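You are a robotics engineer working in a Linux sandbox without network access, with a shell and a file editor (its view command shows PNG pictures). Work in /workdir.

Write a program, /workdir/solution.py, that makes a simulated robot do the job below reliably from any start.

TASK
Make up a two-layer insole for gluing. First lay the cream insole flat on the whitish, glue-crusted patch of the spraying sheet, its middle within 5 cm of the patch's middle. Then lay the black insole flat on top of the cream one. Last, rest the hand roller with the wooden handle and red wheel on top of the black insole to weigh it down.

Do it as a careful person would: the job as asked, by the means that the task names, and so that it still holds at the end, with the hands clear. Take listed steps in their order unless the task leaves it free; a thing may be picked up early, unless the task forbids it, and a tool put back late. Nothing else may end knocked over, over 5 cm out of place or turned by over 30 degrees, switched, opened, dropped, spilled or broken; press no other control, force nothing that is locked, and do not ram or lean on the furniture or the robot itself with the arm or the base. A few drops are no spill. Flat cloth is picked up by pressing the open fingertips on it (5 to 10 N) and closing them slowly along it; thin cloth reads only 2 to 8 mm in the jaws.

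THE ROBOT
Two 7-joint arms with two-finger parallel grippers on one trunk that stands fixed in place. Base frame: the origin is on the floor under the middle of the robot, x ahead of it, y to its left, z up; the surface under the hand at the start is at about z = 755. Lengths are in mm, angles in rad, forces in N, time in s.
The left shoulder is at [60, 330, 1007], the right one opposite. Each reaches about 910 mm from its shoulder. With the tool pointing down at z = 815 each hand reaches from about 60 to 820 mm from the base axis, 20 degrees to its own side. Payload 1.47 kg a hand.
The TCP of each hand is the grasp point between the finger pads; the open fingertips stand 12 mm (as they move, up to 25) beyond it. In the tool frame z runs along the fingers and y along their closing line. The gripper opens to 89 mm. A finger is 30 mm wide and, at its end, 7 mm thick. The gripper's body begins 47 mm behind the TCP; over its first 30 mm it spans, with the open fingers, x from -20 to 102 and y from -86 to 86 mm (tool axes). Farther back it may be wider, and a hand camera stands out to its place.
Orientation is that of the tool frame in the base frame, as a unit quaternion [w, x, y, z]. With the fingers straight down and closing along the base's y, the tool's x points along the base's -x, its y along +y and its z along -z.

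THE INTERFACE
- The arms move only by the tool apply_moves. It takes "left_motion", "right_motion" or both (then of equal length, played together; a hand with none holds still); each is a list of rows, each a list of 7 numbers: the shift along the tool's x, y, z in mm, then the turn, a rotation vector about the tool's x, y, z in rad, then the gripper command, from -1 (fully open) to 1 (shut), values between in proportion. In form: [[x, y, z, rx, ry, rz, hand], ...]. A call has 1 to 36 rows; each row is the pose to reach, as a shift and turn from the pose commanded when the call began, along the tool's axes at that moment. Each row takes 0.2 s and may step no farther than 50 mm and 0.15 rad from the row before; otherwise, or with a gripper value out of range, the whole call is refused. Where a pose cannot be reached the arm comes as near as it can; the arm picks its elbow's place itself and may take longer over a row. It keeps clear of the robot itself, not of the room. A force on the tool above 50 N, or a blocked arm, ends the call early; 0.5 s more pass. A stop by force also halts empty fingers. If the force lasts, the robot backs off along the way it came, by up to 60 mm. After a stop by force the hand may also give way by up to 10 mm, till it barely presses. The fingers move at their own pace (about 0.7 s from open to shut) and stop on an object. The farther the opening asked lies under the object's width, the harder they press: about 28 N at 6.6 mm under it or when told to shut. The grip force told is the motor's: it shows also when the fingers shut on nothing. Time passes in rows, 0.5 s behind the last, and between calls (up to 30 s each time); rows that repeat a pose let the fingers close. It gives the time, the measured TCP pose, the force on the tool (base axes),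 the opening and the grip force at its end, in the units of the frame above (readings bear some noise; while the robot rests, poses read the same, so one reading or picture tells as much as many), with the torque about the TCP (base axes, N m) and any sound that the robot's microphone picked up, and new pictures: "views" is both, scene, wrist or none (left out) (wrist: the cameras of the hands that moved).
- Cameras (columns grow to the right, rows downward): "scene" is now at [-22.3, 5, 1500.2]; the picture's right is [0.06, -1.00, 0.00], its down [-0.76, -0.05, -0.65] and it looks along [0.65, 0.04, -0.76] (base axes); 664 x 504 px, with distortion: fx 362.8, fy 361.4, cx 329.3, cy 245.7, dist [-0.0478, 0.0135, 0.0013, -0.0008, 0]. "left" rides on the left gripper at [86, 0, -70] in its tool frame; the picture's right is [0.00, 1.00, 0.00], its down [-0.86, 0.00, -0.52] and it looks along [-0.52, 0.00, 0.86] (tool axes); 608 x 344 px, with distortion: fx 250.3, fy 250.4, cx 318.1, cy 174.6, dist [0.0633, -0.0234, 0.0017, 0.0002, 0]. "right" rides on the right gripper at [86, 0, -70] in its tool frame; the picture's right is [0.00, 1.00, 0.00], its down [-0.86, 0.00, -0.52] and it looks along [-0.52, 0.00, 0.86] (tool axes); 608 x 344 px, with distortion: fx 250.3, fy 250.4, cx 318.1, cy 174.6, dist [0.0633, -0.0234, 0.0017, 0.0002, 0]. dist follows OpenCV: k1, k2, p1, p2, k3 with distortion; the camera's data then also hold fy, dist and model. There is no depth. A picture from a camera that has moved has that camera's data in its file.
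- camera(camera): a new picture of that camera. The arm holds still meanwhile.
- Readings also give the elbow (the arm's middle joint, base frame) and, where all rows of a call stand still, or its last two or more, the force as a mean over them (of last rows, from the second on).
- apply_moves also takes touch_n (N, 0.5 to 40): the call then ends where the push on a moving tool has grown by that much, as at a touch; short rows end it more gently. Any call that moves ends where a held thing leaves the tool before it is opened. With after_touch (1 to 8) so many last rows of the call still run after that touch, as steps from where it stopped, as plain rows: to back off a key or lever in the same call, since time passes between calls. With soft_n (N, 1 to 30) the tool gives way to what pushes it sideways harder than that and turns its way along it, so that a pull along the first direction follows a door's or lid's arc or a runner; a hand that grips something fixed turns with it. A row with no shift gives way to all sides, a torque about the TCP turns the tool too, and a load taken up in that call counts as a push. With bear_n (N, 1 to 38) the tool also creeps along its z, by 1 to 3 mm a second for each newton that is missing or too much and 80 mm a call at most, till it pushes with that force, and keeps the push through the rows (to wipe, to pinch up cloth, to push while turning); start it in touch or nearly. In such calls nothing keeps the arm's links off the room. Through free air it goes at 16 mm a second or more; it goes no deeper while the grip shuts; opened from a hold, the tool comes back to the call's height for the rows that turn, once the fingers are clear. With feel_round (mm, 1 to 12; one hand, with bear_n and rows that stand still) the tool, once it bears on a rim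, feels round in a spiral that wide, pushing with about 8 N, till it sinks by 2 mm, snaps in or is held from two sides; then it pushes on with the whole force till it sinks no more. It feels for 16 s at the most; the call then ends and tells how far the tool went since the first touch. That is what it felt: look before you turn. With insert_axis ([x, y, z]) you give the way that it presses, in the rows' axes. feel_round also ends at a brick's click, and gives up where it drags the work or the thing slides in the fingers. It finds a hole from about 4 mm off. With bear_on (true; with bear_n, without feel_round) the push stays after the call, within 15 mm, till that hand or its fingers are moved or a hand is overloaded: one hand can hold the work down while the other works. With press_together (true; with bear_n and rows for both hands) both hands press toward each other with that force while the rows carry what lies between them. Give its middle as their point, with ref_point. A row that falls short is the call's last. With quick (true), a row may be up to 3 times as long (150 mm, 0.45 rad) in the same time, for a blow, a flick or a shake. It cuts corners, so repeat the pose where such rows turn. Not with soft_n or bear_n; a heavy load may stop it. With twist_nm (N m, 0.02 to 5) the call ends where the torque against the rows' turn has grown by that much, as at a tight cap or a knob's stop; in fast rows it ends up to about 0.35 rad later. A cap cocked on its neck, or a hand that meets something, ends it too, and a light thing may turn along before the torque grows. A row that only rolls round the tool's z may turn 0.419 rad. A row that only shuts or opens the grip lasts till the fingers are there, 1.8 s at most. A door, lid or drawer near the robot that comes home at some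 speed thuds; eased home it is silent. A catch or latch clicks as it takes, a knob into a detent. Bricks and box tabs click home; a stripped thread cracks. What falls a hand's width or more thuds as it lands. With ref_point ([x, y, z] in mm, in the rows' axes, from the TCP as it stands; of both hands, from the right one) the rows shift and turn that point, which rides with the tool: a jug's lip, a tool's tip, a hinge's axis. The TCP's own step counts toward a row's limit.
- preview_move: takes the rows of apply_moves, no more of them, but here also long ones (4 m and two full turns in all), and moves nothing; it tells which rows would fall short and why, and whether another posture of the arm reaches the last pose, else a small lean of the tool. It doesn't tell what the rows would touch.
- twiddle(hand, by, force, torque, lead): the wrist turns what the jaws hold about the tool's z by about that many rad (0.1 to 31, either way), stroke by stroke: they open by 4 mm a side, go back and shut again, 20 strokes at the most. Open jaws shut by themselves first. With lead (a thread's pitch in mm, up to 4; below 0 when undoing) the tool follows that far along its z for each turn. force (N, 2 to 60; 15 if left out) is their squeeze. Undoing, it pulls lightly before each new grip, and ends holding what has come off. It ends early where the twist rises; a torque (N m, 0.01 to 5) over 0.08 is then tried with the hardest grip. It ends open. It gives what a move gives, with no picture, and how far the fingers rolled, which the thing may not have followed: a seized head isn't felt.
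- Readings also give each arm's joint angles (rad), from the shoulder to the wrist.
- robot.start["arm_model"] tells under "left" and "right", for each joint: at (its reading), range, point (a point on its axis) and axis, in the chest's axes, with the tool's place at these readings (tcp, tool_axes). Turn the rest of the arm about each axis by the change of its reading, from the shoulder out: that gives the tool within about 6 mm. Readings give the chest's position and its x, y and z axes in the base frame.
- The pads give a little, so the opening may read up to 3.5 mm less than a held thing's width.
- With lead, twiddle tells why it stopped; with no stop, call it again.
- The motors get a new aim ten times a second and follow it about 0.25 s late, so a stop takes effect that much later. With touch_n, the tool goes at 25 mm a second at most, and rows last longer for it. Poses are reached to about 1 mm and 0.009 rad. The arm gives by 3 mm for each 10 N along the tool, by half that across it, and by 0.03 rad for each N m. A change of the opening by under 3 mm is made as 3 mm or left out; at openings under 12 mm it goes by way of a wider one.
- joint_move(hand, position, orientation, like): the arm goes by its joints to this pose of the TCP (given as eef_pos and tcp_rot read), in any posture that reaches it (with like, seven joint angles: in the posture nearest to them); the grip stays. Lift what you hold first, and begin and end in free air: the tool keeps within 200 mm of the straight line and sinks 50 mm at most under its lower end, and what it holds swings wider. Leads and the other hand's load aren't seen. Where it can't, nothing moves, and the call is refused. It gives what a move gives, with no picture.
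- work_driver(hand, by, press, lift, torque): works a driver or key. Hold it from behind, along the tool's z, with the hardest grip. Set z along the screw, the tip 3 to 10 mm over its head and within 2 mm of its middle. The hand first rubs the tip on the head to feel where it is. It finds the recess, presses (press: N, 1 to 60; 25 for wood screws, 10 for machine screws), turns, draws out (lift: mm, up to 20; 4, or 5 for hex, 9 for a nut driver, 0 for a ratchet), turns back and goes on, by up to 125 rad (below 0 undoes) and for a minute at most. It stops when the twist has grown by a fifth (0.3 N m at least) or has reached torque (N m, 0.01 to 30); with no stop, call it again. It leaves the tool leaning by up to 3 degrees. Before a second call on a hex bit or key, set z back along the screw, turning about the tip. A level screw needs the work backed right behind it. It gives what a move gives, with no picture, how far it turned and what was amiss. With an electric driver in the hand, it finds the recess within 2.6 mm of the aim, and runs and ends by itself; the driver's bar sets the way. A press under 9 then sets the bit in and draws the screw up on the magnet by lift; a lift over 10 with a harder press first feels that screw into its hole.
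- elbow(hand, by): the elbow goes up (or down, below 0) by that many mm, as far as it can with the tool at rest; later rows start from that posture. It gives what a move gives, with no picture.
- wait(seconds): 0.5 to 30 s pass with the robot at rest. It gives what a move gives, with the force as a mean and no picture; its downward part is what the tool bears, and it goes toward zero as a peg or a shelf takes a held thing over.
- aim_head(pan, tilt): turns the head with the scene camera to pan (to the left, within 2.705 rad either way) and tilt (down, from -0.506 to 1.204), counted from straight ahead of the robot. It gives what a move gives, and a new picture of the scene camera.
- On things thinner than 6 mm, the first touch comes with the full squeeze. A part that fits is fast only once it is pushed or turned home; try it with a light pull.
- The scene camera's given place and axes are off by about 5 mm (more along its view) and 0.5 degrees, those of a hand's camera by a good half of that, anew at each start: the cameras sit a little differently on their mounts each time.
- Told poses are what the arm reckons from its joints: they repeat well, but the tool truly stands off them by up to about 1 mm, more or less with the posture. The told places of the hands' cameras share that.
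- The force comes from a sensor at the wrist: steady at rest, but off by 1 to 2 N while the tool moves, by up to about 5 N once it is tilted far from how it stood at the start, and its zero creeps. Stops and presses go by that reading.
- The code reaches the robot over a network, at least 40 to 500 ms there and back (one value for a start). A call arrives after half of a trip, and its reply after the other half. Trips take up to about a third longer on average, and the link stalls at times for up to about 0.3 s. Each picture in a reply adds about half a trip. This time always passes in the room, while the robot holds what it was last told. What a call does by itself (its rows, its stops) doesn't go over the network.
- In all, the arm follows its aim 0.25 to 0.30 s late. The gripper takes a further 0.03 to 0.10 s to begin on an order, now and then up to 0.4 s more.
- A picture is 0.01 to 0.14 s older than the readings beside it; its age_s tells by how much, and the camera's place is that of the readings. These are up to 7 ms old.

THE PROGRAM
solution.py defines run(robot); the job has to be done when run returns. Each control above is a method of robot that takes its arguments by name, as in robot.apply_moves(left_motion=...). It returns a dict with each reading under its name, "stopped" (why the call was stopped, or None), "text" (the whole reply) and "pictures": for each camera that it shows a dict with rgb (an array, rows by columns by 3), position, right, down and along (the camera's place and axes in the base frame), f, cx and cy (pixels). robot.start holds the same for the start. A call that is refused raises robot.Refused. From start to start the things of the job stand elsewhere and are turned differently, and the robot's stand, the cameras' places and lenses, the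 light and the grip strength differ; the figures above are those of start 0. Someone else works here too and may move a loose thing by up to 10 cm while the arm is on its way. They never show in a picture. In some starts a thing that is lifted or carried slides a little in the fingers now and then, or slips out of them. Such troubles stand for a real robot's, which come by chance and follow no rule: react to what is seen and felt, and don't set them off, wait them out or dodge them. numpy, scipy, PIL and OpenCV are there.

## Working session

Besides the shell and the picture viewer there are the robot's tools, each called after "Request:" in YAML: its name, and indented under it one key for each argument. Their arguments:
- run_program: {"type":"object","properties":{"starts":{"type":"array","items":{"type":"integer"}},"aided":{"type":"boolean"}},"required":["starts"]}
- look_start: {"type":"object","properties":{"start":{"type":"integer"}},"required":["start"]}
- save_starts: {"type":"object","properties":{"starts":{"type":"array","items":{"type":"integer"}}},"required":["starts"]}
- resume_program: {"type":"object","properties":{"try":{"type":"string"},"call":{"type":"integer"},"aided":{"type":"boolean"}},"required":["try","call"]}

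Start 0 reads:
t: 0.0
left_eef_pos: [469.4, 436.0, 956.7]
left_tcp_rot: [0.001, 0.001, 1.0, 0.0]
left_ft_force: [0.0, 0.0, 0.0]
left_ft_torque: [0.0, 0.0, 0.0]
left_finger_gap: 88.9
left_grip_force: 0.0
left_joint angles: [-1.311, -0.271, 0.99, 2.222, 0.257, 1.084, 2.679]
left_elbow: [89.0, 269.8, 1297.1]
right_eef_pos: [553.1, -3.4, 994.5]
right_tcp_rot: [0.0, 0.0, 1.0, 0.001]
right_ft_force: [0.0, 0.0, 0.0]
right_ft_torque: [0.0, 0.0, 0.0]
right_finger_gap: 88.9
right_grip_force: 0.0
right_joint angles: [0.262, 0.436, 0.422, 1.422, -0.178, 1.319, -2.447]
right_elbow: [215.9, -265.9, 1252.0]
chest position: [0.0, 0.2, 1007.0]
chest axes: [[1.0, -0.0002, 0.0], [0.0002, 1.0, 0.0], [0.0, 0.0, 1.0]]
head pan, tilt: [0.063, 0.862]
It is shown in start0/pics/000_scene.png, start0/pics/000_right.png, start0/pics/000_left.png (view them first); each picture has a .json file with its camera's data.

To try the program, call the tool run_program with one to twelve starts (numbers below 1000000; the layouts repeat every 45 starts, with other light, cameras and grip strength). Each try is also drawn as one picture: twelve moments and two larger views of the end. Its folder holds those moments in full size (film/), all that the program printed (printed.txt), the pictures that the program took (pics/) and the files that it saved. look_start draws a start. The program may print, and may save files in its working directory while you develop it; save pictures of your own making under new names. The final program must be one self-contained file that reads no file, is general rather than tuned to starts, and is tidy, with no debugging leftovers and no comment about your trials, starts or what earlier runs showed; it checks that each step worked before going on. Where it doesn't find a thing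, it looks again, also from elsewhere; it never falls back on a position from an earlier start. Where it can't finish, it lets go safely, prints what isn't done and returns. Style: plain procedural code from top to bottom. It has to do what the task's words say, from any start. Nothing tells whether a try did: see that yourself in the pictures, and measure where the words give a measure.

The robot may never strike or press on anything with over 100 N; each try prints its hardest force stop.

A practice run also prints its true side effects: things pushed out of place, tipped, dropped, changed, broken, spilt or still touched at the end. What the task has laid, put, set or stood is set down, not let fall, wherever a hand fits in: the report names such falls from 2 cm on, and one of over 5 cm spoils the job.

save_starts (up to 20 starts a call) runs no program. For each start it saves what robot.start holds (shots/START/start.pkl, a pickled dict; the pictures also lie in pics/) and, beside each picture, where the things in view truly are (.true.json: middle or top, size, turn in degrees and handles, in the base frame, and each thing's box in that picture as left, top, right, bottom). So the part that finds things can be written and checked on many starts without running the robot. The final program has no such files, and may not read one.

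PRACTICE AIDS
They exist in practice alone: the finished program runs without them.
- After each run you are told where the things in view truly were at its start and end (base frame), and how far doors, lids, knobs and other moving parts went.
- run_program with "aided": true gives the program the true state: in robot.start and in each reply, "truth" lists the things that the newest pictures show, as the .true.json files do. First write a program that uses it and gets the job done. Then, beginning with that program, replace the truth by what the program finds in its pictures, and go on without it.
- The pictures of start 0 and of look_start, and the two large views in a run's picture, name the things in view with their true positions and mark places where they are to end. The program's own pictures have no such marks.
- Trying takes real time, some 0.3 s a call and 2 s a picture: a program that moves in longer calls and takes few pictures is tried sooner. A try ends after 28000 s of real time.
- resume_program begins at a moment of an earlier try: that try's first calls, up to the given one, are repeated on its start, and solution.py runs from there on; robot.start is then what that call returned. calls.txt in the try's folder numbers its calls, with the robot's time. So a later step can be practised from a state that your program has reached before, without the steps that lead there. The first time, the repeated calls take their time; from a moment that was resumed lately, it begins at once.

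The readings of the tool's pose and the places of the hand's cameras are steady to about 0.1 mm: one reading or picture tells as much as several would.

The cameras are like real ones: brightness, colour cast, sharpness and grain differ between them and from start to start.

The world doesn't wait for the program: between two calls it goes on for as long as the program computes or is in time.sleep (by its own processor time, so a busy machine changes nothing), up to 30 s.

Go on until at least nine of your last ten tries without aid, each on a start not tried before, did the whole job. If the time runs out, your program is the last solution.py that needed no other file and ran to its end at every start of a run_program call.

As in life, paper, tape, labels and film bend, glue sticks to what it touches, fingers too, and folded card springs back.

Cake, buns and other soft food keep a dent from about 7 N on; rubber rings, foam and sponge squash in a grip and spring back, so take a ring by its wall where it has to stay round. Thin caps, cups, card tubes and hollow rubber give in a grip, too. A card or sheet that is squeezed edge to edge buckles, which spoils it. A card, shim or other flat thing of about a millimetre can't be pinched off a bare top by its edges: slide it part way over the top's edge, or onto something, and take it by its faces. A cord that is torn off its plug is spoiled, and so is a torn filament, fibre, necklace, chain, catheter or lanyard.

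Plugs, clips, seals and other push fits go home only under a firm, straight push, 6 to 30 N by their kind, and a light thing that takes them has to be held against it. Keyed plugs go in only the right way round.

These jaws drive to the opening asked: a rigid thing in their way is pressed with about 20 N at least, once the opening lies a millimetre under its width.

```bash
cd /workdir; ls -laR . | head -50; cat start0/pics/*.json; nproc; free -g; python3 -V; pip list 2>/dev/null
```

```text
.:
total 16
drwxr-xr-x  4 agent agent 4096 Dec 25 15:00 .
drwxr-xr-x 22 root  root  4096 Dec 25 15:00 ..
drwxr-xr-x  2 agent agent 4096 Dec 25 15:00 pics
drwxr-xr-x  3 agent agent 4096 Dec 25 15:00 start0

./pics:
total 8
drwxr-xr-x 2 agent agent 4096 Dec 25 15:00 .
drwxr-xr-x 4 agent agent 4096 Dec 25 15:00 ..

./start0:
total 12
drwxr-xr-x 3 agent agent 4096 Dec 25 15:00 .
drwxr-xr-x 4 agent agent 4096 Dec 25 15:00 ..
drwxr-xr-x 2 agent agent 4096 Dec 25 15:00 pics

./start0/pics:
total 932
drwxr-xr-x 2 agent agent   4096 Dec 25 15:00 .
drwxr-xr-x 3 agent agent   4096 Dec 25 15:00 ..
-rw-r--r-- 1 agent agent    273 Jan  1  1970 000_left.json
-rw-r--r-- 1 agent agent 253562 Jan  1  1970 000_left.png
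-rw-r--r-- 1 agent agent    269 Jan  1  1970 000_right.json
-rw-r--r-- 1 agent agent 254339 Jan  1  1970 000_right.png
-rw-r--r-- 1 agent agent    271 Jan  1  1970 000_scene.json
-rw-r--r-- 1 agent agent 419989 Jan  1  1970 000_scene.png
{"position": [383.2, 436.7, 1026.1], "right": [0.0016, 1.0, -0.0005], "down": [0.8546, -0.0011, 0.5192], "along": [0.5192, -0.0012, -0.8546], "f": 250.3, "cx": 318.1, "cy": 174.6, "fy": 250.4, "dist": [0.0633, -0.0234, 0.0017, 0.0002, 0], "model": "radial", "age_s": 0.029}{"position": [466.0, -2.6, 1064.6], "right": [0.0005, 1.0, 0.002], "down": [0.8556, -0.0016, 0.5176], "along": [0.5176, 0.0014, -0.8556], "f": 250.3, "cx": 318.1, "cy": 174.6, "fy": 250.4, "dist": [0.0633, -0.0234, 0.0017, 0.0002, 0], "model": "radial", "age_s": 0.016}{"position": [-22.3, 5.0, 1500.2], "right": [0.0626, -0.998, 0.0], "down": [-0.7581, -0.0475, -0.6504], "along": [0.6491, 0.0407, -0.7596], "f": 362.8, "cx": 329.3, "cy": 245.7, "fy": 361.4, "dist": [-0.0478, 0.0135, 0.0013, -0.0008, 0], "model": "radial", "age_s": 0.03}2
               total        used        free      shared  buff/cache   available
Mem:               3           0           3           0           0           3
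Swap:              0           0           0
Python 3.13.15
```

View /workdir/start0/pics/000_scene.png

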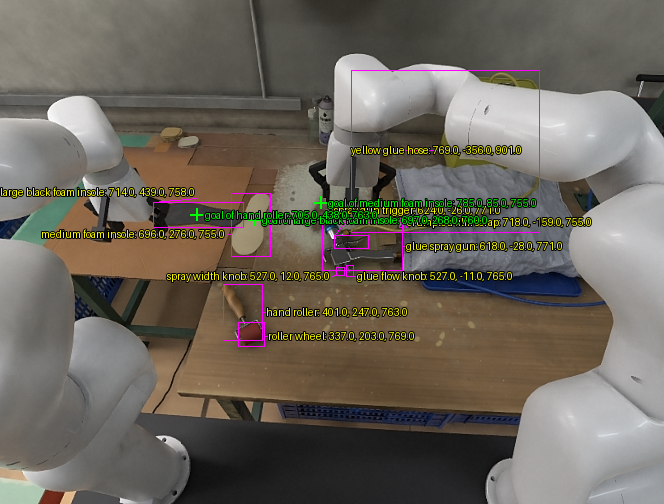

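View /workdir/start0/pics/000_right.png

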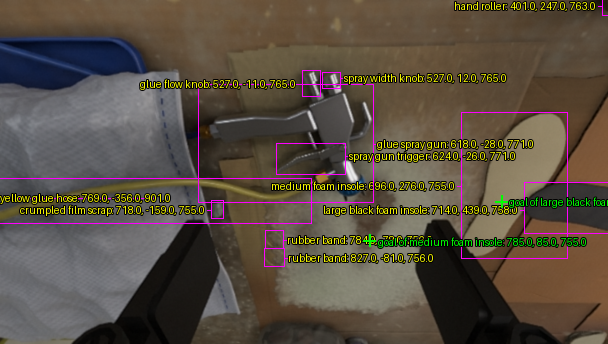

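View /workdir/start0/pics/000_left.png

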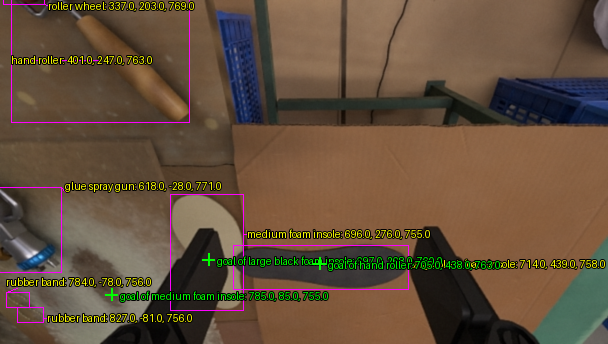

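Request:
save_starts:
  starts: [0,1,2,3,4,5,6,7,8,9,10,11,12,13,14,15,16,17,18,19]

```text
shots/0: start.pkl, pics/000_scene.true.json, pics/000_right.true.json, pics/000_left.true.json
shots/1: start.pkl, pics/000_scene.true.json, pics/000_right.true.json, pics/000_left.true.json
shots/2: start.pkl, pics/000_scene.true.json, pics/000_right.true.json, pics/000_left.true.json
shots/3: start.pkl, pics/000_scene.true.json, pics/000_right.true.json, pics/000_left.true.json
shots/4: start.pkl, pics/000_scene.true.json, pics/000_right.true.json, pics/000_left.true.json
shots/5: start.pkl, pics/000_scene.true.json, pics/000_right.true.json, pics/000_left.true.json
shots/6: start.pkl, pics/000_scene.true.json, pics/000_right.true.json, pics/000_left.true.json
shots/7: start.pkl, pics/000_scene.true.json, pics/000_right.true.json, pics/000_left.true.json
shots/8: start.pkl, pics/000_scene.true.json, pics/000_right.true.json, pics/000_left.true.json
shots/9: start.pkl, pics/000_scene.true.json, pics/000_right.true.json, pics/000_left.true.json
shots/10: start.pkl, pics/000_scene.true.json, pics/000_right.true.json, pics/000_left.true.json
shots/11: start.pkl, pics/000_scene.true.json, pics/000_right.true.json, pics/000_left.true.json
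shots/12: start.pkl, pics/000_scene.true.json, pics/000_right.true.json, pics/000_left.true.json
shots/13: start.pkl, pics/000_scene.true.json, pics/000_right.true.json, pics/000_left.true.json
shots/14: start.pkl, pics/000_scene.true.json, pics/000_right.true.json, pics/000_left.true.json
shots/15: start.pkl, pics/000_scene.true.json, pics/000_right.true.json, pics/000_left.true.json
shots/16: start.pkl, pics/000_scene.true.json, pics/000_right.true.json, pics/000_left.true.json
shots/17: start.pkl, pics/000_scene.true.json, pics/000_right.true.json, pics/000_left.true.json
shots/18: start.pkl, pics/000_scene.true.json, pics/000_right.true.json, pics/000_left.true.json
shots/19: start.pkl, pics/000_scene.true.json, pics/000_right.true.json, pics/000_left.true.json
```

```bash
cd /workdir; ls shots/0 shots/0/pics; python3 -c "
import pickle,json
s=pickle.load(open('shots/0/start.pkl','rb'))
for k,v in s.items():
    if k=='pictures':
        for c,p in v.items():
            print(c,{a:(b if a!='rgb' else b.shape) for a,b in p.items()})
    else: print(k,repr(v))
print(json.dumps(json.load(open('shots/0/pics/000_scene.true.json')),indent=0).replace('\n',' '))
"; python3 -c "
import numpy,scipy,cv2,PIL; print(numpy.__version__,scipy.__version__,cv2.__version__,PIL.__version__)
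import matplotlib"
```

```text
shots/0:
pics
start.pkl

shots/0/pics:
000_left.json
000_left.png
000_left.true.json
000_right.json
000_right.png
000_right.true.json
000_scene.json
000_scene.png
000_scene.true.json
stopped None
text 't: 0.0\nleft_eef_pos: [469.4, 436.0, 956.7]\nleft_tcp_rot: [0.001, 0.001, 1.0, 0.0]\nleft_ft_force: [0.0, 0.0, 0.0]\nleft_ft_torque: [0.0, 0.0, 0.0]\nleft_finger_gap: 88.9\nleft_grip_force: 0.0\nleft_joint angles: [-1.311, -0.271, 0.99, 2.222, 0.257, 1.084, 2.679]\nleft_elbow: [89.0, 269.8, 1297.1]\nright_eef_pos: [553.1, -3.4, 994.5]\nright_tcp_rot: [0.0, 0.0, 1.0, 0.001]\nright_ft_force: [0.0, 0.0, 0.0]\nright_ft_torque: [0.0, 0.0, 0.0]\nright_finger_gap: 88.9\nright_grip_force: 0.0\nright_joint angles: [0.262, 0.436, 0.422, 1.422, -0.178, 1.319, -2.447]\nright_elbow: [215.9, -265.9, 1252.0]\nchest position: [0.0, 0.2, 1007.0]\nchest axes: [[1.0, -0.0002, 0.0], [0.0002, 1.0, 0.0], [0.0, 0.0, 1.0]]\nhead pan, tilt: [0.063, 0.862]'
t 0.0
left_eef_pos [469.4, 436.0, 956.7]
left_tcp_rot [0.001, 0.001, 1.0, 0.0]
left_ft_force [0.0, 0.0, 0.0]
left_ft_torque [0.0, 0.0, 0.0]
left_finger_gap 88.9
left_grip_force 0.0
left_joint angles [-1.311, -0.271, 0.99, 2.222, 0.257, 1.084, 2.679]
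left_elbow [89.0, 269.8, 1297.1]
right_eef_pos [553.1, -3.4, 994.5]
right_tcp_rot [0.0, 0.0, 1.0, 0.001]
right_ft_force [0.0, 0.0, 0.0]
right_ft_torque [0.0, 0.0, 0.0]
right_finger_gap 88.9
right_grip_force 0.0
right_joint angles [0.262, 0.436, 0.422, 1.422, -0.178, 1.319, -2.447]
right_elbow [215.9, -265.9, 1252.0]
chest position [0.0, 0.2, 1007.0]
chest axes [[1.0, -0.0002, 0.0], [0.0002, 1.0, 0.0], [0.0, 0.0, 1.0]]
head pan, tilt [0.063, 0.862]
scene {'position': array([ -22.3,    5. , 1500.2]), 'right': array([ 0.0626, -0.998 ,  0.    ]), 'down': array([-0.7581, -0.0475, -0.6504]), 'along': array([ 0.6491,  0.0407, -0.7596]), 'f': 362.8, 'cx': 329.3, 'cy': 245.7, 'fy': 361.4, 'dist': array([-0.0478,  0.0135,  0.0013, -0.0008,  0.    ]), 'model': 'radial', 'age_s': 0.03, 'rgb': (504, 664, 3)}
right {'position': array([ 466. ,   -2.6, 1064.6]), 'right': array([5.e-04, 1.e+00, 2.e-03]), 'down': array([ 0.8556, -0.0016,  0.5176]), 'along': array([ 0.5176,  0.0014, -0.8556]), 'f': 250.3, 'cx': 318.1, 'cy': 174.6, 'fy': 250.4, 'dist': array([ 0.0633, -0.0234,  0.0017,  0.0002,  0.    ]), 'model': 'radial', 'age_s': 0.016, 'rgb': (344, 608, 3)}
left {'position': array([ 383.2,  436.7, 1026.1]), 'right': array([ 1.6e-03,  1.0e+00, -5.0e-04]), 'down': array([ 0.8546, -0.0011,  0.5192]), 'along': array([ 0.5192, -0.0012, -0.8546]), 'f': 250.3, 'cx': 318.1, 'cy': 174.6, 'fy': 250.4, 'dist': array([ 0.0633, -0.0234,  0.0017,  0.0002,  0.    ]), 'model': 'radial', 'age_s': 0.029, 'rgb': (344, 608, 3)}
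arm_model {'left': {'at': [-1.31092, -0.27053, 0.9889, 2.22163, 0.25621, 1.0835, 2.67891], 'range': [[-3.05433, 3.05433], [-2.02458, 2.05949], [-3.05433, 3.05433], [-0.05236, 3.15905], [-3.05433, 3.05433], [-1.65806, 3.10669], [-3.05433, 3.05433]], 'point': [[60.0, 330.0, 0.0], [60.0, 330.0, 0.0], [39.9, 254.3, 282.3], [89.4, 270.0, 290.1], [400.8, 402.6, 196.4], [400.8, 402.6, 196.4], [469.0, 436.4, 99.5]], 'axis': [[0.0, 0.0, -1.0], [-0.9664, 0.2569, 0.0], [0.0686, 0.2582, -0.9637], [-0.3244, 0.9192, 0.2232], [-0.7922, -0.3929, 0.467], [-0.4448, 0.8956, -0.0009], [-0.0017, 0.0002, 1.0]], 'slides': [False, False, False, False, False, False, False], 'tcp': [469.3, 436.3, -50.2], 'tool_axes': [[-1.0, 0.0017, -0.0017], [0.0017, 1.0, -0.0002], [0.0017, -0.0002, -1.0]]}, 'right': {'at': [0.2618, 0.43633, 0.42237, 1.42297, -0.1782, 1.31929, -2.44765], 'range': [[-3.05433, 3.05433], [-2.02458, 2.05949], [-3.05433, 3.05433], [-0.05236, 3.15905], [-3.05433, 3.05433], [-1.65806, 3.10669], [-3.05433, 3.05433]], 'point': [[60.0, -330.0, 0.0], [60.0, -330.0, 0.0], [179.6, -297.9, 265.6], [215.9, -265.9, 245.3], [494.4, -52.3, 234.4], [494.4, -52.3, 234.4], [552.9, -3.6, 137.5]], 'axis': [[0.0, 0.0, 1.0], [-0.2589, 0.9659, 0.0], [0.4081, 0.1094, 0.9063], [-0.5951, 0.7848, 0.1732], [0.7449, 0.6195, -0.2476], [-0.6391, 0.7691, 0.0016], [-0.0001, 0.002, -1.0]], 'slides': [False, False, False, False, False, False, False], 'tcp': [552.9, -3.3, -12.3], 'tool_axes': [[-1.0, 0.0005, 0.0001], [0.0005, 1.0, 0.002], [-0.0001, 0.002, -1.0]]}}
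{ "time_s": 0.0, "things": [ { "name": "medium foam insole", "centre": [ 696.0, 276.0, 755.0 ], "size": [ 250.0, 92.0, 3.0 ], "yaw": -179.0, "tilt": 1, "foot_top_z": [ 752.0, 758.0 ], "box": [ 231, 193, 270, 256 ] }, { "name": "spraying sheet", "top": [ 785.0, 85.0, 755.0 ], "size": [ 200.0, 310.0 ], "yaw": -90.0 }, { "name": "large black foam insole", "centre": [ 714.0, 439.0, 758.0 ], "size": [ 270.0, 99.0, 3.0 ], "yaw": 90.0, "tilt": 0, "foot_top_z": [ 757.0, 760.0 ], "box": [ 153, 202, 243, 227 ] }, { "name": "hand roller", "centre": [ 401.0, 247.0, 763.0 ], "size": [ 155.0, 61.0, 27.0 ], "yaw": -145.0, "tilt": 0, "foot_top_z": [ 750.0, 777.0 ], "box": [ 223, 284, 262, 340 ] }, { "name": "glue spray gun", "centre": [ 618.0, -28.0, 771.0 ], "size": [ 159.0, 38.0, 204.0 ], "yaw": 21.0, "tilt": 91, "foot_top_z": [ 745.0, 797.0 ], "box": [ 322, 222, 402, 270 ] }, { "name": "glue flow knob", "centre": [ 527.0, -11.0, 765.0 ], "handles": [ [ 524.0, -12.0, 764.0 ] ], "moves": "turns", "axis": [ -0.93, -0.36, -0.07 ], "pivot": [ 537.0, -7.0, 765.0 ], "now": 360.0, "shut_open": [ 0.0, 360.0 ], "box": [ 346, 265, 353, 276 ] }, { "name": "spray width knob", "centre": [ 527.0, 12.0, 765.0 ], "handles": [ [ 526.0, 11.0, 765.0 ] ], "moves": "turns", "axis": [ -0.93, -0.36, -0.07 ], "pivot": [ 529.0, 12.0, 765.0 ], "now": 180.0, "shut_open": [ 0.0, 180.0 ], "box": [ 336, 267, 344, 275 ] }, { "name": "spray gun trigger", "centre": [ 624.0, -26.0, 771.0 ], "handles": [ [ 627.0, -31.0, 771.0 ] ], "moves": "turns", "axis": [ 0.07, 0.01, -1.0 ], "pivot": [ 603.0, 27.0, 770.0 ], "now": -0.0, "shut_open": [ 0.0, 16.0 ], "box": [ 334, 235, 368, 248 ] }, { "name": "roller wheel", "centre": [ 337.0, 203.0, 769.0 ], "moves": "turns", "axis": [ 0.57, -0.82, 0.0 ], "pivot": [ 337.0, 203.0, 769.0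 ], "now": -0.0, "shut_open": [ 0.0, 360.0 ], "box": [ 238, 322, 264, 346 ] }, { "name": "crumpled film scrap", "centre": [ 718.0, -159.0, 755.0 ], "corners": [ [ 732.0, -161.0, 757.0 ], [ 708.0, -152.0, 753.0 ], [ 704.0, -157.0, 757.0 ], [ 728.0, -166.0, 754.0 ] ], "top_z": 763.0, "box": [ 399, 218, 403, 227 ] }, { "name": "rubber band", "centre": [ 784.0, -78.0, 756.0 ], "size": [ 28.0, 40.0, 2.0 ], "yaw": -75.0, "tilt": 0, "foot_top_z": [ 755.0, 757.0 ] }, { "name": "rubber band", "centre": [ 827.0, -81.0, 756.0 ], "size": [ 36.0, 46.0, 2.0 ], "yaw": -75.0, "tilt": 0, "foot_top_z": [ 755.0, 757.0 ] }, { "name": "yellow glue hose", "centre": [ 769.0, -356.0, 901.0 ], "corners": [ [ 1016.0, -390.0, 1052.0 ], [ 661.0, -14.0, 774.0 ], [ 609.0, -208.0, 860.0 ], [ 817.0, -530.0, 873.0 ] ], "top_z": 1077.0, "box": [ 351, 70, 539, 232 ] } ] }
2.3.5 1.16.1 4.12.0 12.3.0Traceback (most recent call last):
  File "<string>", line 3, in <module>
    import matplotlib
ModuleNotFoundError: No module named 'matplotlib'
```

Request:
save_starts:
  starts: [20,21,22,23,24,25,26,27,28,29,30,31,32,33,34]

```text
shots/20: start.pkl, pics/000_scene.true.json, pics/000_right.true.json, pics/000_left.true.json
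shots/21: start.pkl, pics/000_scene.true.json, pics/000_right.true.json, pics/000_left.true.json
shots/22: start.pkl, pics/000_scene.true.json, pics/000_right.true.json, pics/000_left.true.json
shots/23: start.pkl, pics/000_scene.true.json, pics/000_right.true.json, pics/000_left.true.json
shots/24: start.pkl, pics/000_scene.true.json, pics/000_right.true.json, pics/000_left.true.json
shots/25: start.pkl, pics/000_scene.true.json, pics/000_right.true.json, pics/000_left.true.json
shots/26: start.pkl, pics/000_scene.true.json, pics/000_right.true.json, pics/000_left.true.json
shots/27: start.pkl, pics/000_scene.true.json, pics/000_right.true.json, pics/000_left.true.json
shots/28: start.pkl, pics/000_scene.true.json, pics/000_right.true.json, pics/000_left.true.json
shots/29: start.pkl, pics/000_scene.true.json, pics/000_right.true.json, pics/000_left.true.json
shots/30: start.pkl, pics/000_scene.true.json, pics/000_right.true.json, pics/000_left.true.json
shots/31: start.pkl, pics/000_scene.true.json, pics/000_right.true.json, pics/000_left.true.json
shots/32: start.pkl, pics/000_scene.true.json, pics/000_right.true.json, pics/000_left.true.json
shots/33: start.pkl, pics/000_scene.true.json, pics/000_right.true.json, pics/000_left.true.json
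shots/34: start.pkl, pics/000_scene.true.json, pics/000_right.true.json, pics/000_left.true.json
```

```bash
cd /workdir; mkdir -p dev; cat > dev/tab.py <<'E'
import json,pickle,glob,os,sys
for s in sorted(int(os.path.basename(p)) for p in glob.glob('shots/*')):
    T={}
    for c in ['scene','left','right']:
        for t in json.load(open(f'shots/{s}/pics/000_{c}.true.json'))['things']:
            T.setdefault(t['name'],t)
    st=pickle.load(open(f'shots/{s}/start.pkl','rb'))
    o=f'{s:2d} '
    for n,t in T.items():
        if 'insole' in n or n in('hand roller','spraying sheet','glue spray gun'):
            p=t.get('centre',t.get('top'))
            o+=f"| {n[:7]} {p[0]:.0f},{p[1]:.0f},{p[2]:.0f} y{t['yaw']:.0f} t{t.get('tilt','')} {t.get('foot_top_z','')} "
            if s<0: o+=str(t['size'])
    print(o)
    print('      ',[ (n,t['size']) for n,t in T.items() if 'insole' in n or n in('hand roller','spraying sheet')] if s<6 else '', st['left_eef_pos'],st['right_eef_pos'],st['head pan, tilt'],st['chest position'],len(T))
E
python3 dev/tab.py
python3 -c "
from PIL import Image
W=Image.new('RGB',(664*3,504*2))
for i in range(6): W.paste(Image.open(f'shots/{i}/pics/000_scene.png'),(664*(i%3),504*(i//3)))
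W.save('dev/m.png')"
```

```text
 0 | medium  696,276,755 y-179 t1 [752.0, 758.0] | sprayin 785,85,755 y-90 t  | large b 714,439,758 y90 t0 [757.0, 760.0] | hand ro 401,247,763 y-145 t0 [750.0, 777.0] | glue sp 618,-28,771 y21 t91 [745.0, 797.0] 
       [('medium foam insole', [250.0, 92.0, 3.0]), ('spraying sheet', [200.0, 310.0]), ('large black foam insole', [270.0, 99.0, 3.0]), ('hand roller', [155.0, 61.0, 27.0])] [469.4, 436.0, 956.7] [553.1, -3.4, 994.5] [0.063, 0.862] [0.0, 0.2, 1007.0] 12
 1 | medium  696,276,755 y-179 t1 [752.0, 758.0] | sprayin 785,85,755 y-90 t  | large b 704,602,758 y56 t0 [757.0, 760.0] | hand ro 328,232,763 y-5 t0 [750.0, 777.0] | glue sp 618,-28,771 y21 t91 [745.0, 797.0] 
       [('medium foam insole', [250.0, 92.0, 3.0]), ('spraying sheet', [200.0, 310.0]), ('large black foam insole', [270.0, 99.0, 3.0]), ('hand roller', [155.0, 61.0, 27.0])] [425.9, 511.6, 992.7] [462.5, 15.0, 964.7] [0.091, 0.88] [-0.1, -0.0, 1007.0] 11
 2 | medium  696,276,755 y-179 t1 [752.0, 758.0] | sprayin 785,85,755 y-90 t  | large b 794,425,758 y30 t0 [757.0, 760.0] | hand ro 417,253,763 y-51 t0 [750.0, 777.0] | glue sp 618,-28,771 y21 t91 [745.0, 797.0] 
       [('medium foam insole', [250.0, 92.0, 3.0]), ('spraying sheet', [200.0, 310.0]), ('large black foam insole', [270.0, 99.0, 3.0]), ('hand roller', [155.0, 61.0, 27.0])] [399.4, 429.2, 1062.9] [461.4, -37.3, 977.9] [0.34, 0.803] [-0.0, 0.0, 1007.0] 11
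 3 | medium  696,226,755 y-179 t1 [752.0, 758.0] | sprayin 785,35,755 y-90 t  | large b 587,539,758 y19 t0 [757.0, 760.0] | hand ro 384,1,763 y-68 t0 [750.0, 777.0] | glue sp 618,-78,771 y21 t91 [745.0, 797.0] 
       [('medium foam insole', [250.0, 92.0, 3.0]), ('spraying sheet', [200.0, 310.0]), ('large black foam insole', [270.0, 99.0, 3.0]), ('hand roller', [155.0, 61.0, 27.0])] [439.6, 409.8, 1045.6] [390.5, 34.0, 1053.4] [0.41, 0.913] [0.3, 0.0, 1007.1] 9
 4 | medium  696,226,755 y-179 t1 [752.0, 758.0] | sprayin 785,35,755 y-90 t  | large b 746,438,758 y-85 t0 [757.0, 760.0] | hand ro 301,-81,763 y31 t0 [750.0, 777.0] | glue sp 618,-78,771 y21 t91 [745.0, 797.0] 
       [('medium foam insole', [250.0, 92.0, 3.0]), ('spraying sheet', [200.0, 310.0]), ('large black foam insole', [270.0, 99.0, 3.0]), ('hand roller', [155.0, 61.0, 27.0])] [256.9, 679.0, 988.7] [456.5, -78.1, 968.2] [0.454, 1.059] [0.1, -0.2, 1007.0] 11
 5 | medium  696,276,755 y-179 t1 [752.0, 758.0] | sprayin 785,85,755 y-90 t  | large b 561,496,758 y73 t0 [757.0, 760.0] | hand ro 295,175,763 y-38 t0 [750.0, 777.0] | glue sp 618,-28,771 y21 t91 [745.0, 797.0] 
       [('medium foam insole', [250.0, 92.0, 3.0]), ('spraying sheet', [200.0, 310.0]), ('large black foam insole', [270.0, 99.0, 3.0]), ('hand roller', [155.0, 61.0, 27.0])] [406.5, 494.9, 1035.9] [499.4, 58.6, 962.6] [0.459, 1.1] [0.0, -0.0, 1007.0] 11
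 6 | medium  696,326,755 y-179 t1 [752.0, 758.0] | sprayin 785,135,755 y-90 t  | large b 807,519,758 y-152 t0 [757.0, 760.0] | hand ro 441,292,763 y-88 t0 [750.0, 777.0] | glue sp 618,23,771 y21 t91 [745.0, 797.0] 
        [446.2, 459.9, 1042.9] [390.4, 33.5, 1062.9] [0.079, 0.972] [0.0, -0.1, 1007.0] 9
 7 | medium  696,326,755 y-179 t1 [752.0, 758.0] | sprayin 785,135,755 y-90 t  | large b 631,524,758 y-34 t0 [757.0, 760.0] | hand ro 409,150,763 y109 t0 [750.0, 777.0] | glue sp 618,22,771 y21 t91 [745.0, 797.0] 
        [429.9, 439.2, 1060.6] [461.1, 41.0, 1004.0] [0.103, 1.035] [-0.0, -0.0, 1007.1] 11
 8 | medium  746,326,755 y-179 t1 [752.0, 758.0] | sprayin 835,135,755 y-90 t  | large b 834,527,758 y79 t0 [757.0, 760.0] | hand ro 410,323,763 y-116 t0 [750.0, 777.0] | glue sp 668,22,771 y21 t91 [745.0, 797.0] 
        [390.0, 430.0, 1062.7] [552.7, 27.4, 959.6] [0.192, 0.791] [-0.1, 0.0, 1007.1] 13
 9 | medium  746,226,755 y-179 t1 [752.0, 758.0] | sprayin 835,35,755 y-90 t  | large b 831,375,758 y-140 t0 [757.0, 760.0] | hand ro 397,34,763 y-121 t0 [750.0, 777.0] | glue sp 668,-78,771 y21 t91 [745.0, 797.0] 
        [460.2, 375.9, 1063.9] [457.8, -67.6, 1032.1] [0.187, 0.92] [0.0, -0.1, 1007.0] 10
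10 | medium  696,226,755 y-179 t1 [752.0, 758.0] | sprayin 785,35,755 y-90 t  | large b 737,554,758 y49 t0 [757.0, 760.0] | hand ro 407,77,763 y-122 t0 [750.0, 777.0] | glue sp 618,-77,771 y21 t91 [745.0, 797.0] 
        [434.8, 491.1, 1063.4] [462.8, 24.6, 976.2] [0.141, 0.876] [-0.2, 0.1, 1007.0] 11
11 | medium  696,276,755 y-179 t1 [752.0, 758.0] | sprayin 785,85,755 y-90 t  | large b 770,445,758 y-150 t0 [757.0, 760.0] | hand ro 414,232,763 y88 t0 [750.0, 777.0] | glue sp 618,-28,771 y21 t91 [745.0, 797.0] 
        [409.8, 493.1, 1056.8] [462.9, 14.2, 954.0] [0.518, 0.935] [-0.1, -0.1, 1007.1] 11
12 | medium  696,276,755 y-179 t1 [752.0, 758.0] | sprayin 785,85,755 y-90 t  | large b 857,567,758 y-74 t0 [757.0, 760.0] | hand ro 429,255,763 y127 t0 [750.0, 777.0] | glue sp 618,-27,771 y21 t91 [745.0, 797.0] 
        [413.6, 427.2, 1062.8] [459.4, 55.7, 962.9] [0.499, 0.702] [0.1, -0.2, 1007.1] 11
13 | medium  746,226,755 y-179 t1 [752.0, 758.0] | sprayin 835,35,755 y-90 t  | large b 749,512,758 y78 t0 [757.0, 760.0] | hand ro 410,-6,763 y49 t0 [750.0, 777.0] | glue sp 668,-78,771 y21 t91 [745.0, 797.0] 
        [489.0, 433.3, 1052.1] [461.7, -25.5, 1020.9] [0.133, 0.986] [0.1, 0.1, 1007.1] 10
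14 | medium  696,276,755 y-179 t1 [752.0, 758.0] | sprayin 785,85,755 y-90 t  | large b 791,470,758 y9 t0 [757.0, 760.0] | hand ro 275,120,763 y-108 t0 [750.0, 777.0] | glue sp 618,-28,771 y21 t91 [745.0, 797.0] 
        [387.1, 453.9, 969.9] [462.3, 9.1, 1059.5] [0.408, 0.941] [-0.0, -0.0, 1006.9] 10
15 | medium  696,276,755 y-179 t1 [752.0, 758.0] | sprayin 785,85,755 y-90 t  | large b 636,515,758 y4 t0 [757.0, 760.0] | hand ro 353,185,763 y167 t0 [750.0, 777.0] | glue sp 618,-27,771 y21 t91 [745.0, 797.0] 
        [415.6, 487.8, 1040.7] [460.1, 49.5, 1036.5] [0.339, 1.011] [-0.0, 0.0, 1007.1] 10
16 | medium  696,276,755 y-179 t1 [752.0, 758.0] | sprayin 785,85,755 y-90 t  | large b 831,453,758 y-71 t0 [757.0, 760.0] | hand ro 368,160,763 y26 t0 [750.0, 777.0] | glue sp 618,-27,771 y21 t91 [745.0, 797.0] 
        [456.1, 395.6, 1059.0] [517.1, -23.1, 1018.7] [0.387, 0.81] [-0.0, 0.1, 1007.1] 12
17 | medium  746,226,755 y-179 t1 [752.0, 758.0] | sprayin 835,35,755 y-90 t  | large b 710,574,758 y93 t0 [757.0, 760.0] | hand ro 449,-37,763 y107 t0 [750.0, 777.0] | glue sp 668,-78,771 y21 t91 [745.0, 797.0] 
        [515.5, 407.1, 994.4] [462.4, 24.5, 962.6] [0.059, 1.023] [0.0, 0.1, 1007.0] 10
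18 | medium  696,226,755 y-179 t1 [752.0, 758.0] | sprayin 785,35,755 y-90 t  | large b 780,497,758 y-92 t0 [757.0, 760.0] | hand ro 377,63,763 y179 t0 [750.0, 777.0] | glue sp 618,-77,771 y21 t91 [745.0, 797.0] 
        [471.3, 451.2, 1043.8] [389.7, -41.0, 1057.7] [0.503, 0.887] [-0.1, 0.0, 1007.1] 9
19 | medium  696,226,755 y-179 t1 [752.0, 758.0] | sprayin 785,35,755 y-90 t  | large b 728,613,758 y152 t0 [757.0, 760.0] | hand ro 401,194,763 y110 t0 [750.0, 777.0] | glue sp 618,-77,771 y21 t91 [745.0, 797.0] 
        [461.9, 441.7, 989.3] [389.3, 43.0, 1046.9] [0.265, 0.754] [-0.1, 0.1, 1007.1] 9
20 | medium  696,326,755 y-179 t1 [752.0, 758.0] | sprayin 785,135,755 y-90 t  | large b 640,526,758 y-64 t0 [757.0, 760.0] | hand ro 271,228,763 y83 t0 [750.0, 777.0] | glue sp 618,22,771 y21 t91 [745.0, 797.0] 
        [425.1, 479.5, 1052.4] [462.4, 17.5, 992.8] [0.25, 1.016] [-0.1, -0.2, 1007.1] 11
21 | medium  696,326,755 y-179 t1 [752.0, 758.0] | sprayin 785,135,755 y-90 t  | large b 740,557,758 y-29 t0 [757.0, 760.0] | hand ro 317,93,763 y43 t0 [750.0, 777.0] | glue sp 618,22,771 y21 t91 [745.0, 797.0] 
        [468.5, 471.2, 1055.8] [523.6, 25.3, 990.3] [0.305, 1.012] [-0.0, -0.1, 1007.0] 13
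22 | medium  696,276,755 y-179 t1 [752.0, 758.0] | sprayin 785,85,755 y-90 t  | large b 646,555,758 y144 t0 [757.0, 760.0] | hand ro 345,245,763 y127 t0 [750.0, 777.0] | glue sp 618,-28,771 y21 t91 [745.0, 797.0] 
        [398.2, 471.4, 1063.1] [503.9, 29.4, 1028.6] [0.187, 0.784] [-0.0, -0.1, 1006.9] 11
23 | medium  645,281,754 y178 t0 [753.0, 756.0] | sprayin 785,85,755 y-90 t  | large b 752,561,758 y-163 t0 [757.0, 760.0] | hand ro 350,71,763 y12 t0 [750.0, 777.0] | glue sp 618,-28,771 y21 t91 [745.0, 797.0] 
        [353.0, 429.8, 973.3] [460.1, 50.5, 980.5] [0.129, 1.005] [-0.0, -0.2, 1007.1] 11
24 | medium  696,276,755 y-179 t1 [752.0, 758.0] | sprayin 785,85,755 y-90 t  | large b 768,537,758 y125 t0 [757.0, 760.0] | hand ro 377,217,763 y148 t0 [750.0, 777.0] | glue sp 618,-28,771 y21 t91 [745.0, 797.0] 
        [405.4, 496.4, 1041.7] [461.3, 39.8, 1042.0] [0.483, 0.815] [-0.2, -0.1, 1007.0] 11
25 | medium  696,326,755 y-179 t1 [752.0, 758.0] | sprayin 785,135,755 y-90 t  | large b 648,670,758 y-56 t0 [757.0, 760.0] | hand ro 279,97,763 y-38 t0 [750.0, 777.0] | glue sp 618,23,771 y21 t91 [745.0, 797.0] 
        [338.6, 487.1, 1048.3] [459.3, 56.7, 958.9] [0.452, 0.965] [-0.0, -0.0, 1007.0] 11
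26 | medium  746,276,755 y-179 t1 [752.0, 758.0] | sprayin 835,85,755 y-90 t  | large b 866,654,758 y148 t0 [757.0, 760.0] | hand ro 305,228,763 y-81 t0 [750.0, 777.0] | glue sp 668,-28,771 y21 t91 [745.0, 797.0] 
        [385.7, 526.1, 1062.8] [461.5, 32.0, 960.5] [0.241, 0.792] [-0.0, -0.0, 1007.1] 11
27 | medium  696,276,755 y-179 t1 [752.0, 758.0] | sprayin 785,85,755 y-90 t  | large b 680,447,758 y-177 t0 [757.0, 760.0] | hand ro 328,248,763 y-171 t0 [750.0, 777.0] | glue sp 618,-28,771 y21 t91 [745.0, 797.0] 
        [427.1, 497.2, 1049.5] [461.9, -21.1, 1018.6] [0.293, 0.859] [0.0, -0.1, 1007.1] 11
28 | medium  696,276,755 y-179 t1 [752.0, 758.0] | sprayin 785,85,755 y-90 t  | large b 784,438,758 y47 t0 [757.0, 760.0] | hand ro 333,-14,763 y83 t0 [750.0, 777.0] | glue sp 618,-28,771 y21 t91 [745.0, 797.0] 
        [402.7, 350.9, 1031.7] [462.7, -11.6, 1025.8] [0.091, 0.812] [0.1, 0.1, 1006.9] 11
29 | medium  746,276,755 y-179 t1 [752.0, 758.0] | sprayin 835,85,755 y-90 t  | large b 720,601,758 y125 t0 [757.0, 760.0] | hand ro 440,224,763 y-47 t0 [750.0, 777.0] | glue sp 668,-27,771 y21 t91 [745.0, 797.0] 
        [418.7, 485.1, 1048.4] [462.6, -18.2, 1060.4] [0.279, 0.984] [0.0, -0.0, 1007.1] 9
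30 | medium  746,326,755 y-179 t1 [752.0, 758.0] | sprayin 835,135,755 y-90 t  | large b 708,496,758 y-16 t0 [757.0, 760.0] | hand ro 472,281,763 y-128 t0 [750.0, 777.0] | glue sp 668,23,771 y21 t91 [745.0, 797.0] 
        [455.3, 450.8, 1034.8] [462.2, 12.5, 990.0] [0.372, 0.691] [-0.1, 0.4, 1007.0] 11
31 | medium  746,276,755 y-179 t1 [752.0, 758.0] | sprayin 835,85,755 y-90 t  | large b 844,504,758 y-111 t0 [757.0, 760.0] | hand ro 474,236,763 y-78 t0 [750.0, 777.0] | glue sp 668,-27,771 y21 t91 [745.0, 797.0] 
        [427.7, 477.5, 1020.6] [461.7, -30.8, 1016.8] [0.108, 0.693] [0.1, -0.0, 1007.0] 10
32 | medium  696,226,755 y-179 t1 [752.0, 758.0] | sprayin 785,35,755 y-90 t  | large b 783,504,758 y12 t0 [757.0, 760.0] | hand ro 380,98,763 y-138 t0 [750.0, 777.0] | glue sp 618,-78,771 y21 t91 [745.0, 797.0] 
        [444.7, 412.2, 1062.9] [462.8, 6.8, 1018.8] [0.321, 0.796] [-0.1, -0.2, 1007.1] 11
33 | medium  746,276,755 y-179 t1 [752.0, 758.0] | sprayin 835,85,755 y-90 t  | large b 874,439,758 y-169 t0 [757.0, 760.0] | hand ro 465,272,763 y135 t0 [750.0, 777.0] | glue sp 668,-28,771 y21 t91 [745.0, 797.0] 
        [425.4, 445.3, 1063.7] [462.0, 23.9, 992.8] [0.398, 0.878] [-0.1, 0.1, 1007.1] 10
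34 | medium  696,276,755 y-179 t1 [752.0, 758.0] | sprayin 785,85,755 y-90 t  | large b 680,624,758 y-141 t0 [757.0, 760.0] | hand ro 336,95,763 y153 t0 [750.0, 777.0] | glue sp 618,-28,771 y21 t91 [745.0, 797.0] 
        [425.7, 428.9, 1024.2] [462.6, 10.0, 1060.9] [0.452, 0.962] [-0.1, 0.1, 1006.9] 10
```

View /workdir/dev/m.png

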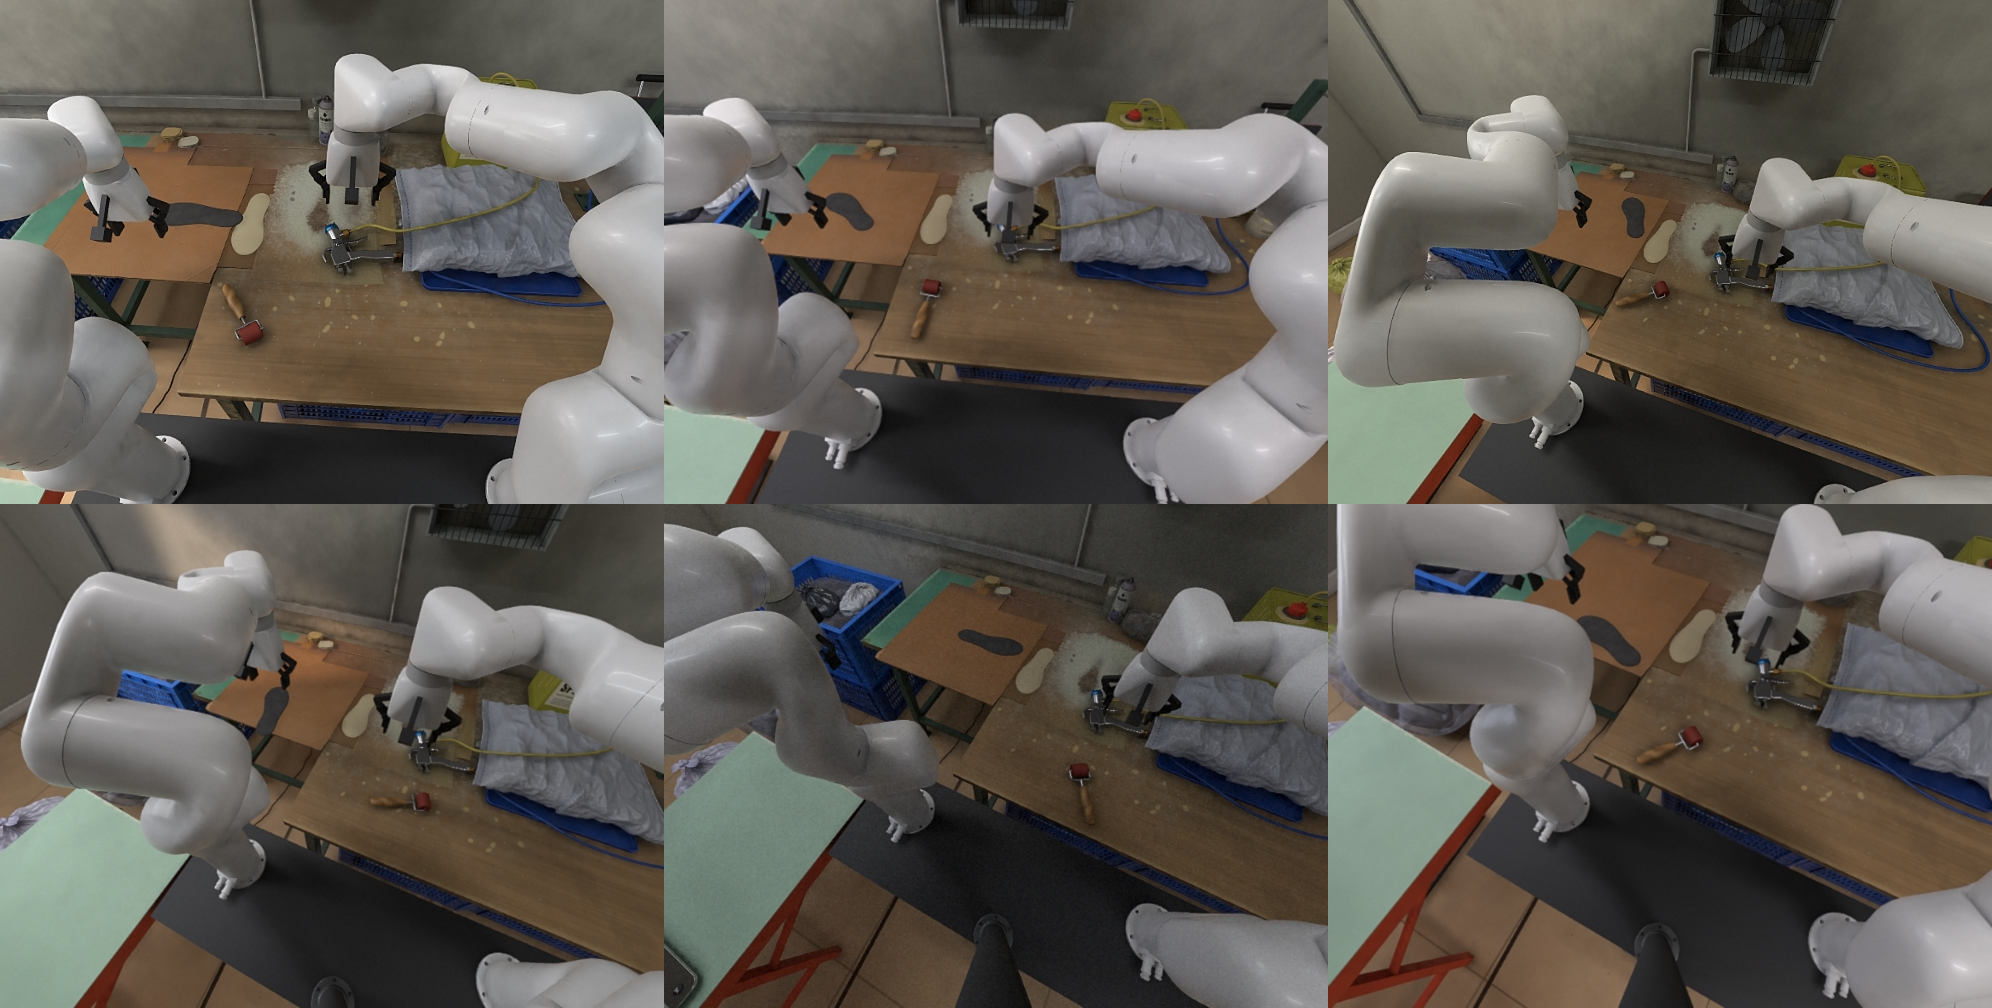

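```bash
cd /workdir; cat > dev/lib.py <<'E'
import numpy as np, cv2, json, pickle
from PIL import Image
def project(pic,P):
    d=np.asarray(P,float)-pic['position']
    z=d@np.asarray(pic['along']); z=np.where(z>1,z,np.nan)
    x=d@np.asarray(pic['right'])/z; y=d@np.asarray(pic['down'])/z
    k1,k2,p1,p2,k3=pic['dist']; r2=x*x+y*y
    g=1+k1*r2+k2*r2**2+k3*r2**3
    g=np.where(r2<2.6,g,np.nan)
    u=(x*g+2*p1*x*y+p2*(r2+2*x*x))*pic['f']+pic['cx']
    v=(y*g+p1*(r2+2*y*y)+2*p2*x*y)*pic['fy']+pic['cy']
    return np.stack([u,v],-1)
def top(pic,x0,x1,y0,y1,z,mm=1.0):
    xs=np.arange(x1,x0,-mm); ys=np.arange(y1,y0,-mm)
    X,Y=np.meshgrid(xs,ys,indexing='ij')
    uv=np.nan_to_num(project(pic,np.stack([X,Y,np.full_like(X,z)],-1)),nan=-10).astype(np.float32)
    return cv2.remap(pic['rgb'],uv[...,0],uv[...,1],cv2.INTER_CUBIC)
def load(path):
    p=json.load(open(path[:-4]+'.json'))
    for k in('position','right','down','along','dist'): p[k]=np.array(p[k])
    p['rgb']=np.array(Image.open(path).convert('RGB'))
    return p
def start(s): return pickle.load(open(f'/workdir/shots/{s}/start.pkl','rb'))
def mont(ims,n,out='/workdir/dev/m.png',scale=1):
    ims=[np.array(Image.open(i).convert('RGB')) if isinstance(i,str) else i for i in ims]
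    ims=[np.dstack([i]*3) if i.ndim==2 else i for i in ims]
    if scale!=1: ims=[cv2.resize(i,None,fx=scale,fy=scale,interpolation=cv2.INTER_AREA if scale<1 else cv2.INTER_CUBIC) for i in ims]
    h=max(i.shape[0] for i in ims); w=max(i.shape[1] for i in ims)
    W=np.zeros((h*((len(ims)+n-1)//n),w*min(n,len(ims)),3),np.uint8)
    for k,i in enumerate(ims): W[h*(k//n):h*(k//n)+i.shape[0],w*(k%n):w*(k%n)+i.shape[1]]=i
    Image.fromarray(W).save(out)
E
cd dev; python3 -c "
from lib import *
s=start(4)['pictures']['scene']
a=top(s,150,1100,-250,850,755,1.2)
b=top(start(0)['pictures']['right'],150,1100,-250,850,755,1.2)
mont([a,b],2)
"; cat ../shots/4/pics/000_scene.true.json | tr -d ' \n' | head -c 1200
```

```text
{"time_s":0.0,"things":[{"name":"mediumfoaminsole","centre":[696.0,226.0,755.0],"size":[250.0,92.0,3.0],"yaw":-179.0,"tilt":1,"foot_top_z":[752.0,758.0],"box":[351,144,391,191]},{"name":"sprayingsheet","top":[785.0,35.0,755.0],"size":[200.0,310.0],"yaw":-90.0},{"name":"largeblackfoaminsole","centre":[746.0,438.0,758.0],"size":[270.0,99.0,3.0],"yaw":-85.0,"tilt":0,"foot_top_z":[757.0,760.0],"box":[294,125,359,152]},{"name":"handroller","centre":[301.0,-81.0,763.0],"size":[155.0,61.0,27.0],"yaw":31.0,"tilt":0,"foot_top_z":[750.0,777.0],"box":[405,266,432,321]},{"name":"glueflowknob","centre":[527.0,-61.0,765.0],"handles":[[524.0,-62.0,764.0]],"moves":"turns","axis":[-0.93,-0.36,-0.07],"pivot":[537.0,-57.0,765.0],"now":360.0,"shut_open":[0.0,360.0],"box":[433,223,439,231]},{"name":"spraywidthknob","centre":[527.0,-38.0,765.0],"handles":[[526.0,-39.0,765.0]],"moves":"turns","axis":[-0.93,-0.36,-0.07],"pivot":[529.0,-38.0,765.0],"now":180.0,"shut_open":[0.0,180.0],"box":[426,222,432,228]},{"name":"rollerwheel","centre":[368.0,-42.0,769.0],"moves":"turns","axis":[-0.51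,0.86,0.0],"pivot":[368.0,-42.0,769.0],"now":-0.0,"shut_open":[0.0,360.0],"box":[405,259,426,273]},{"name":"gluespraygun"
```

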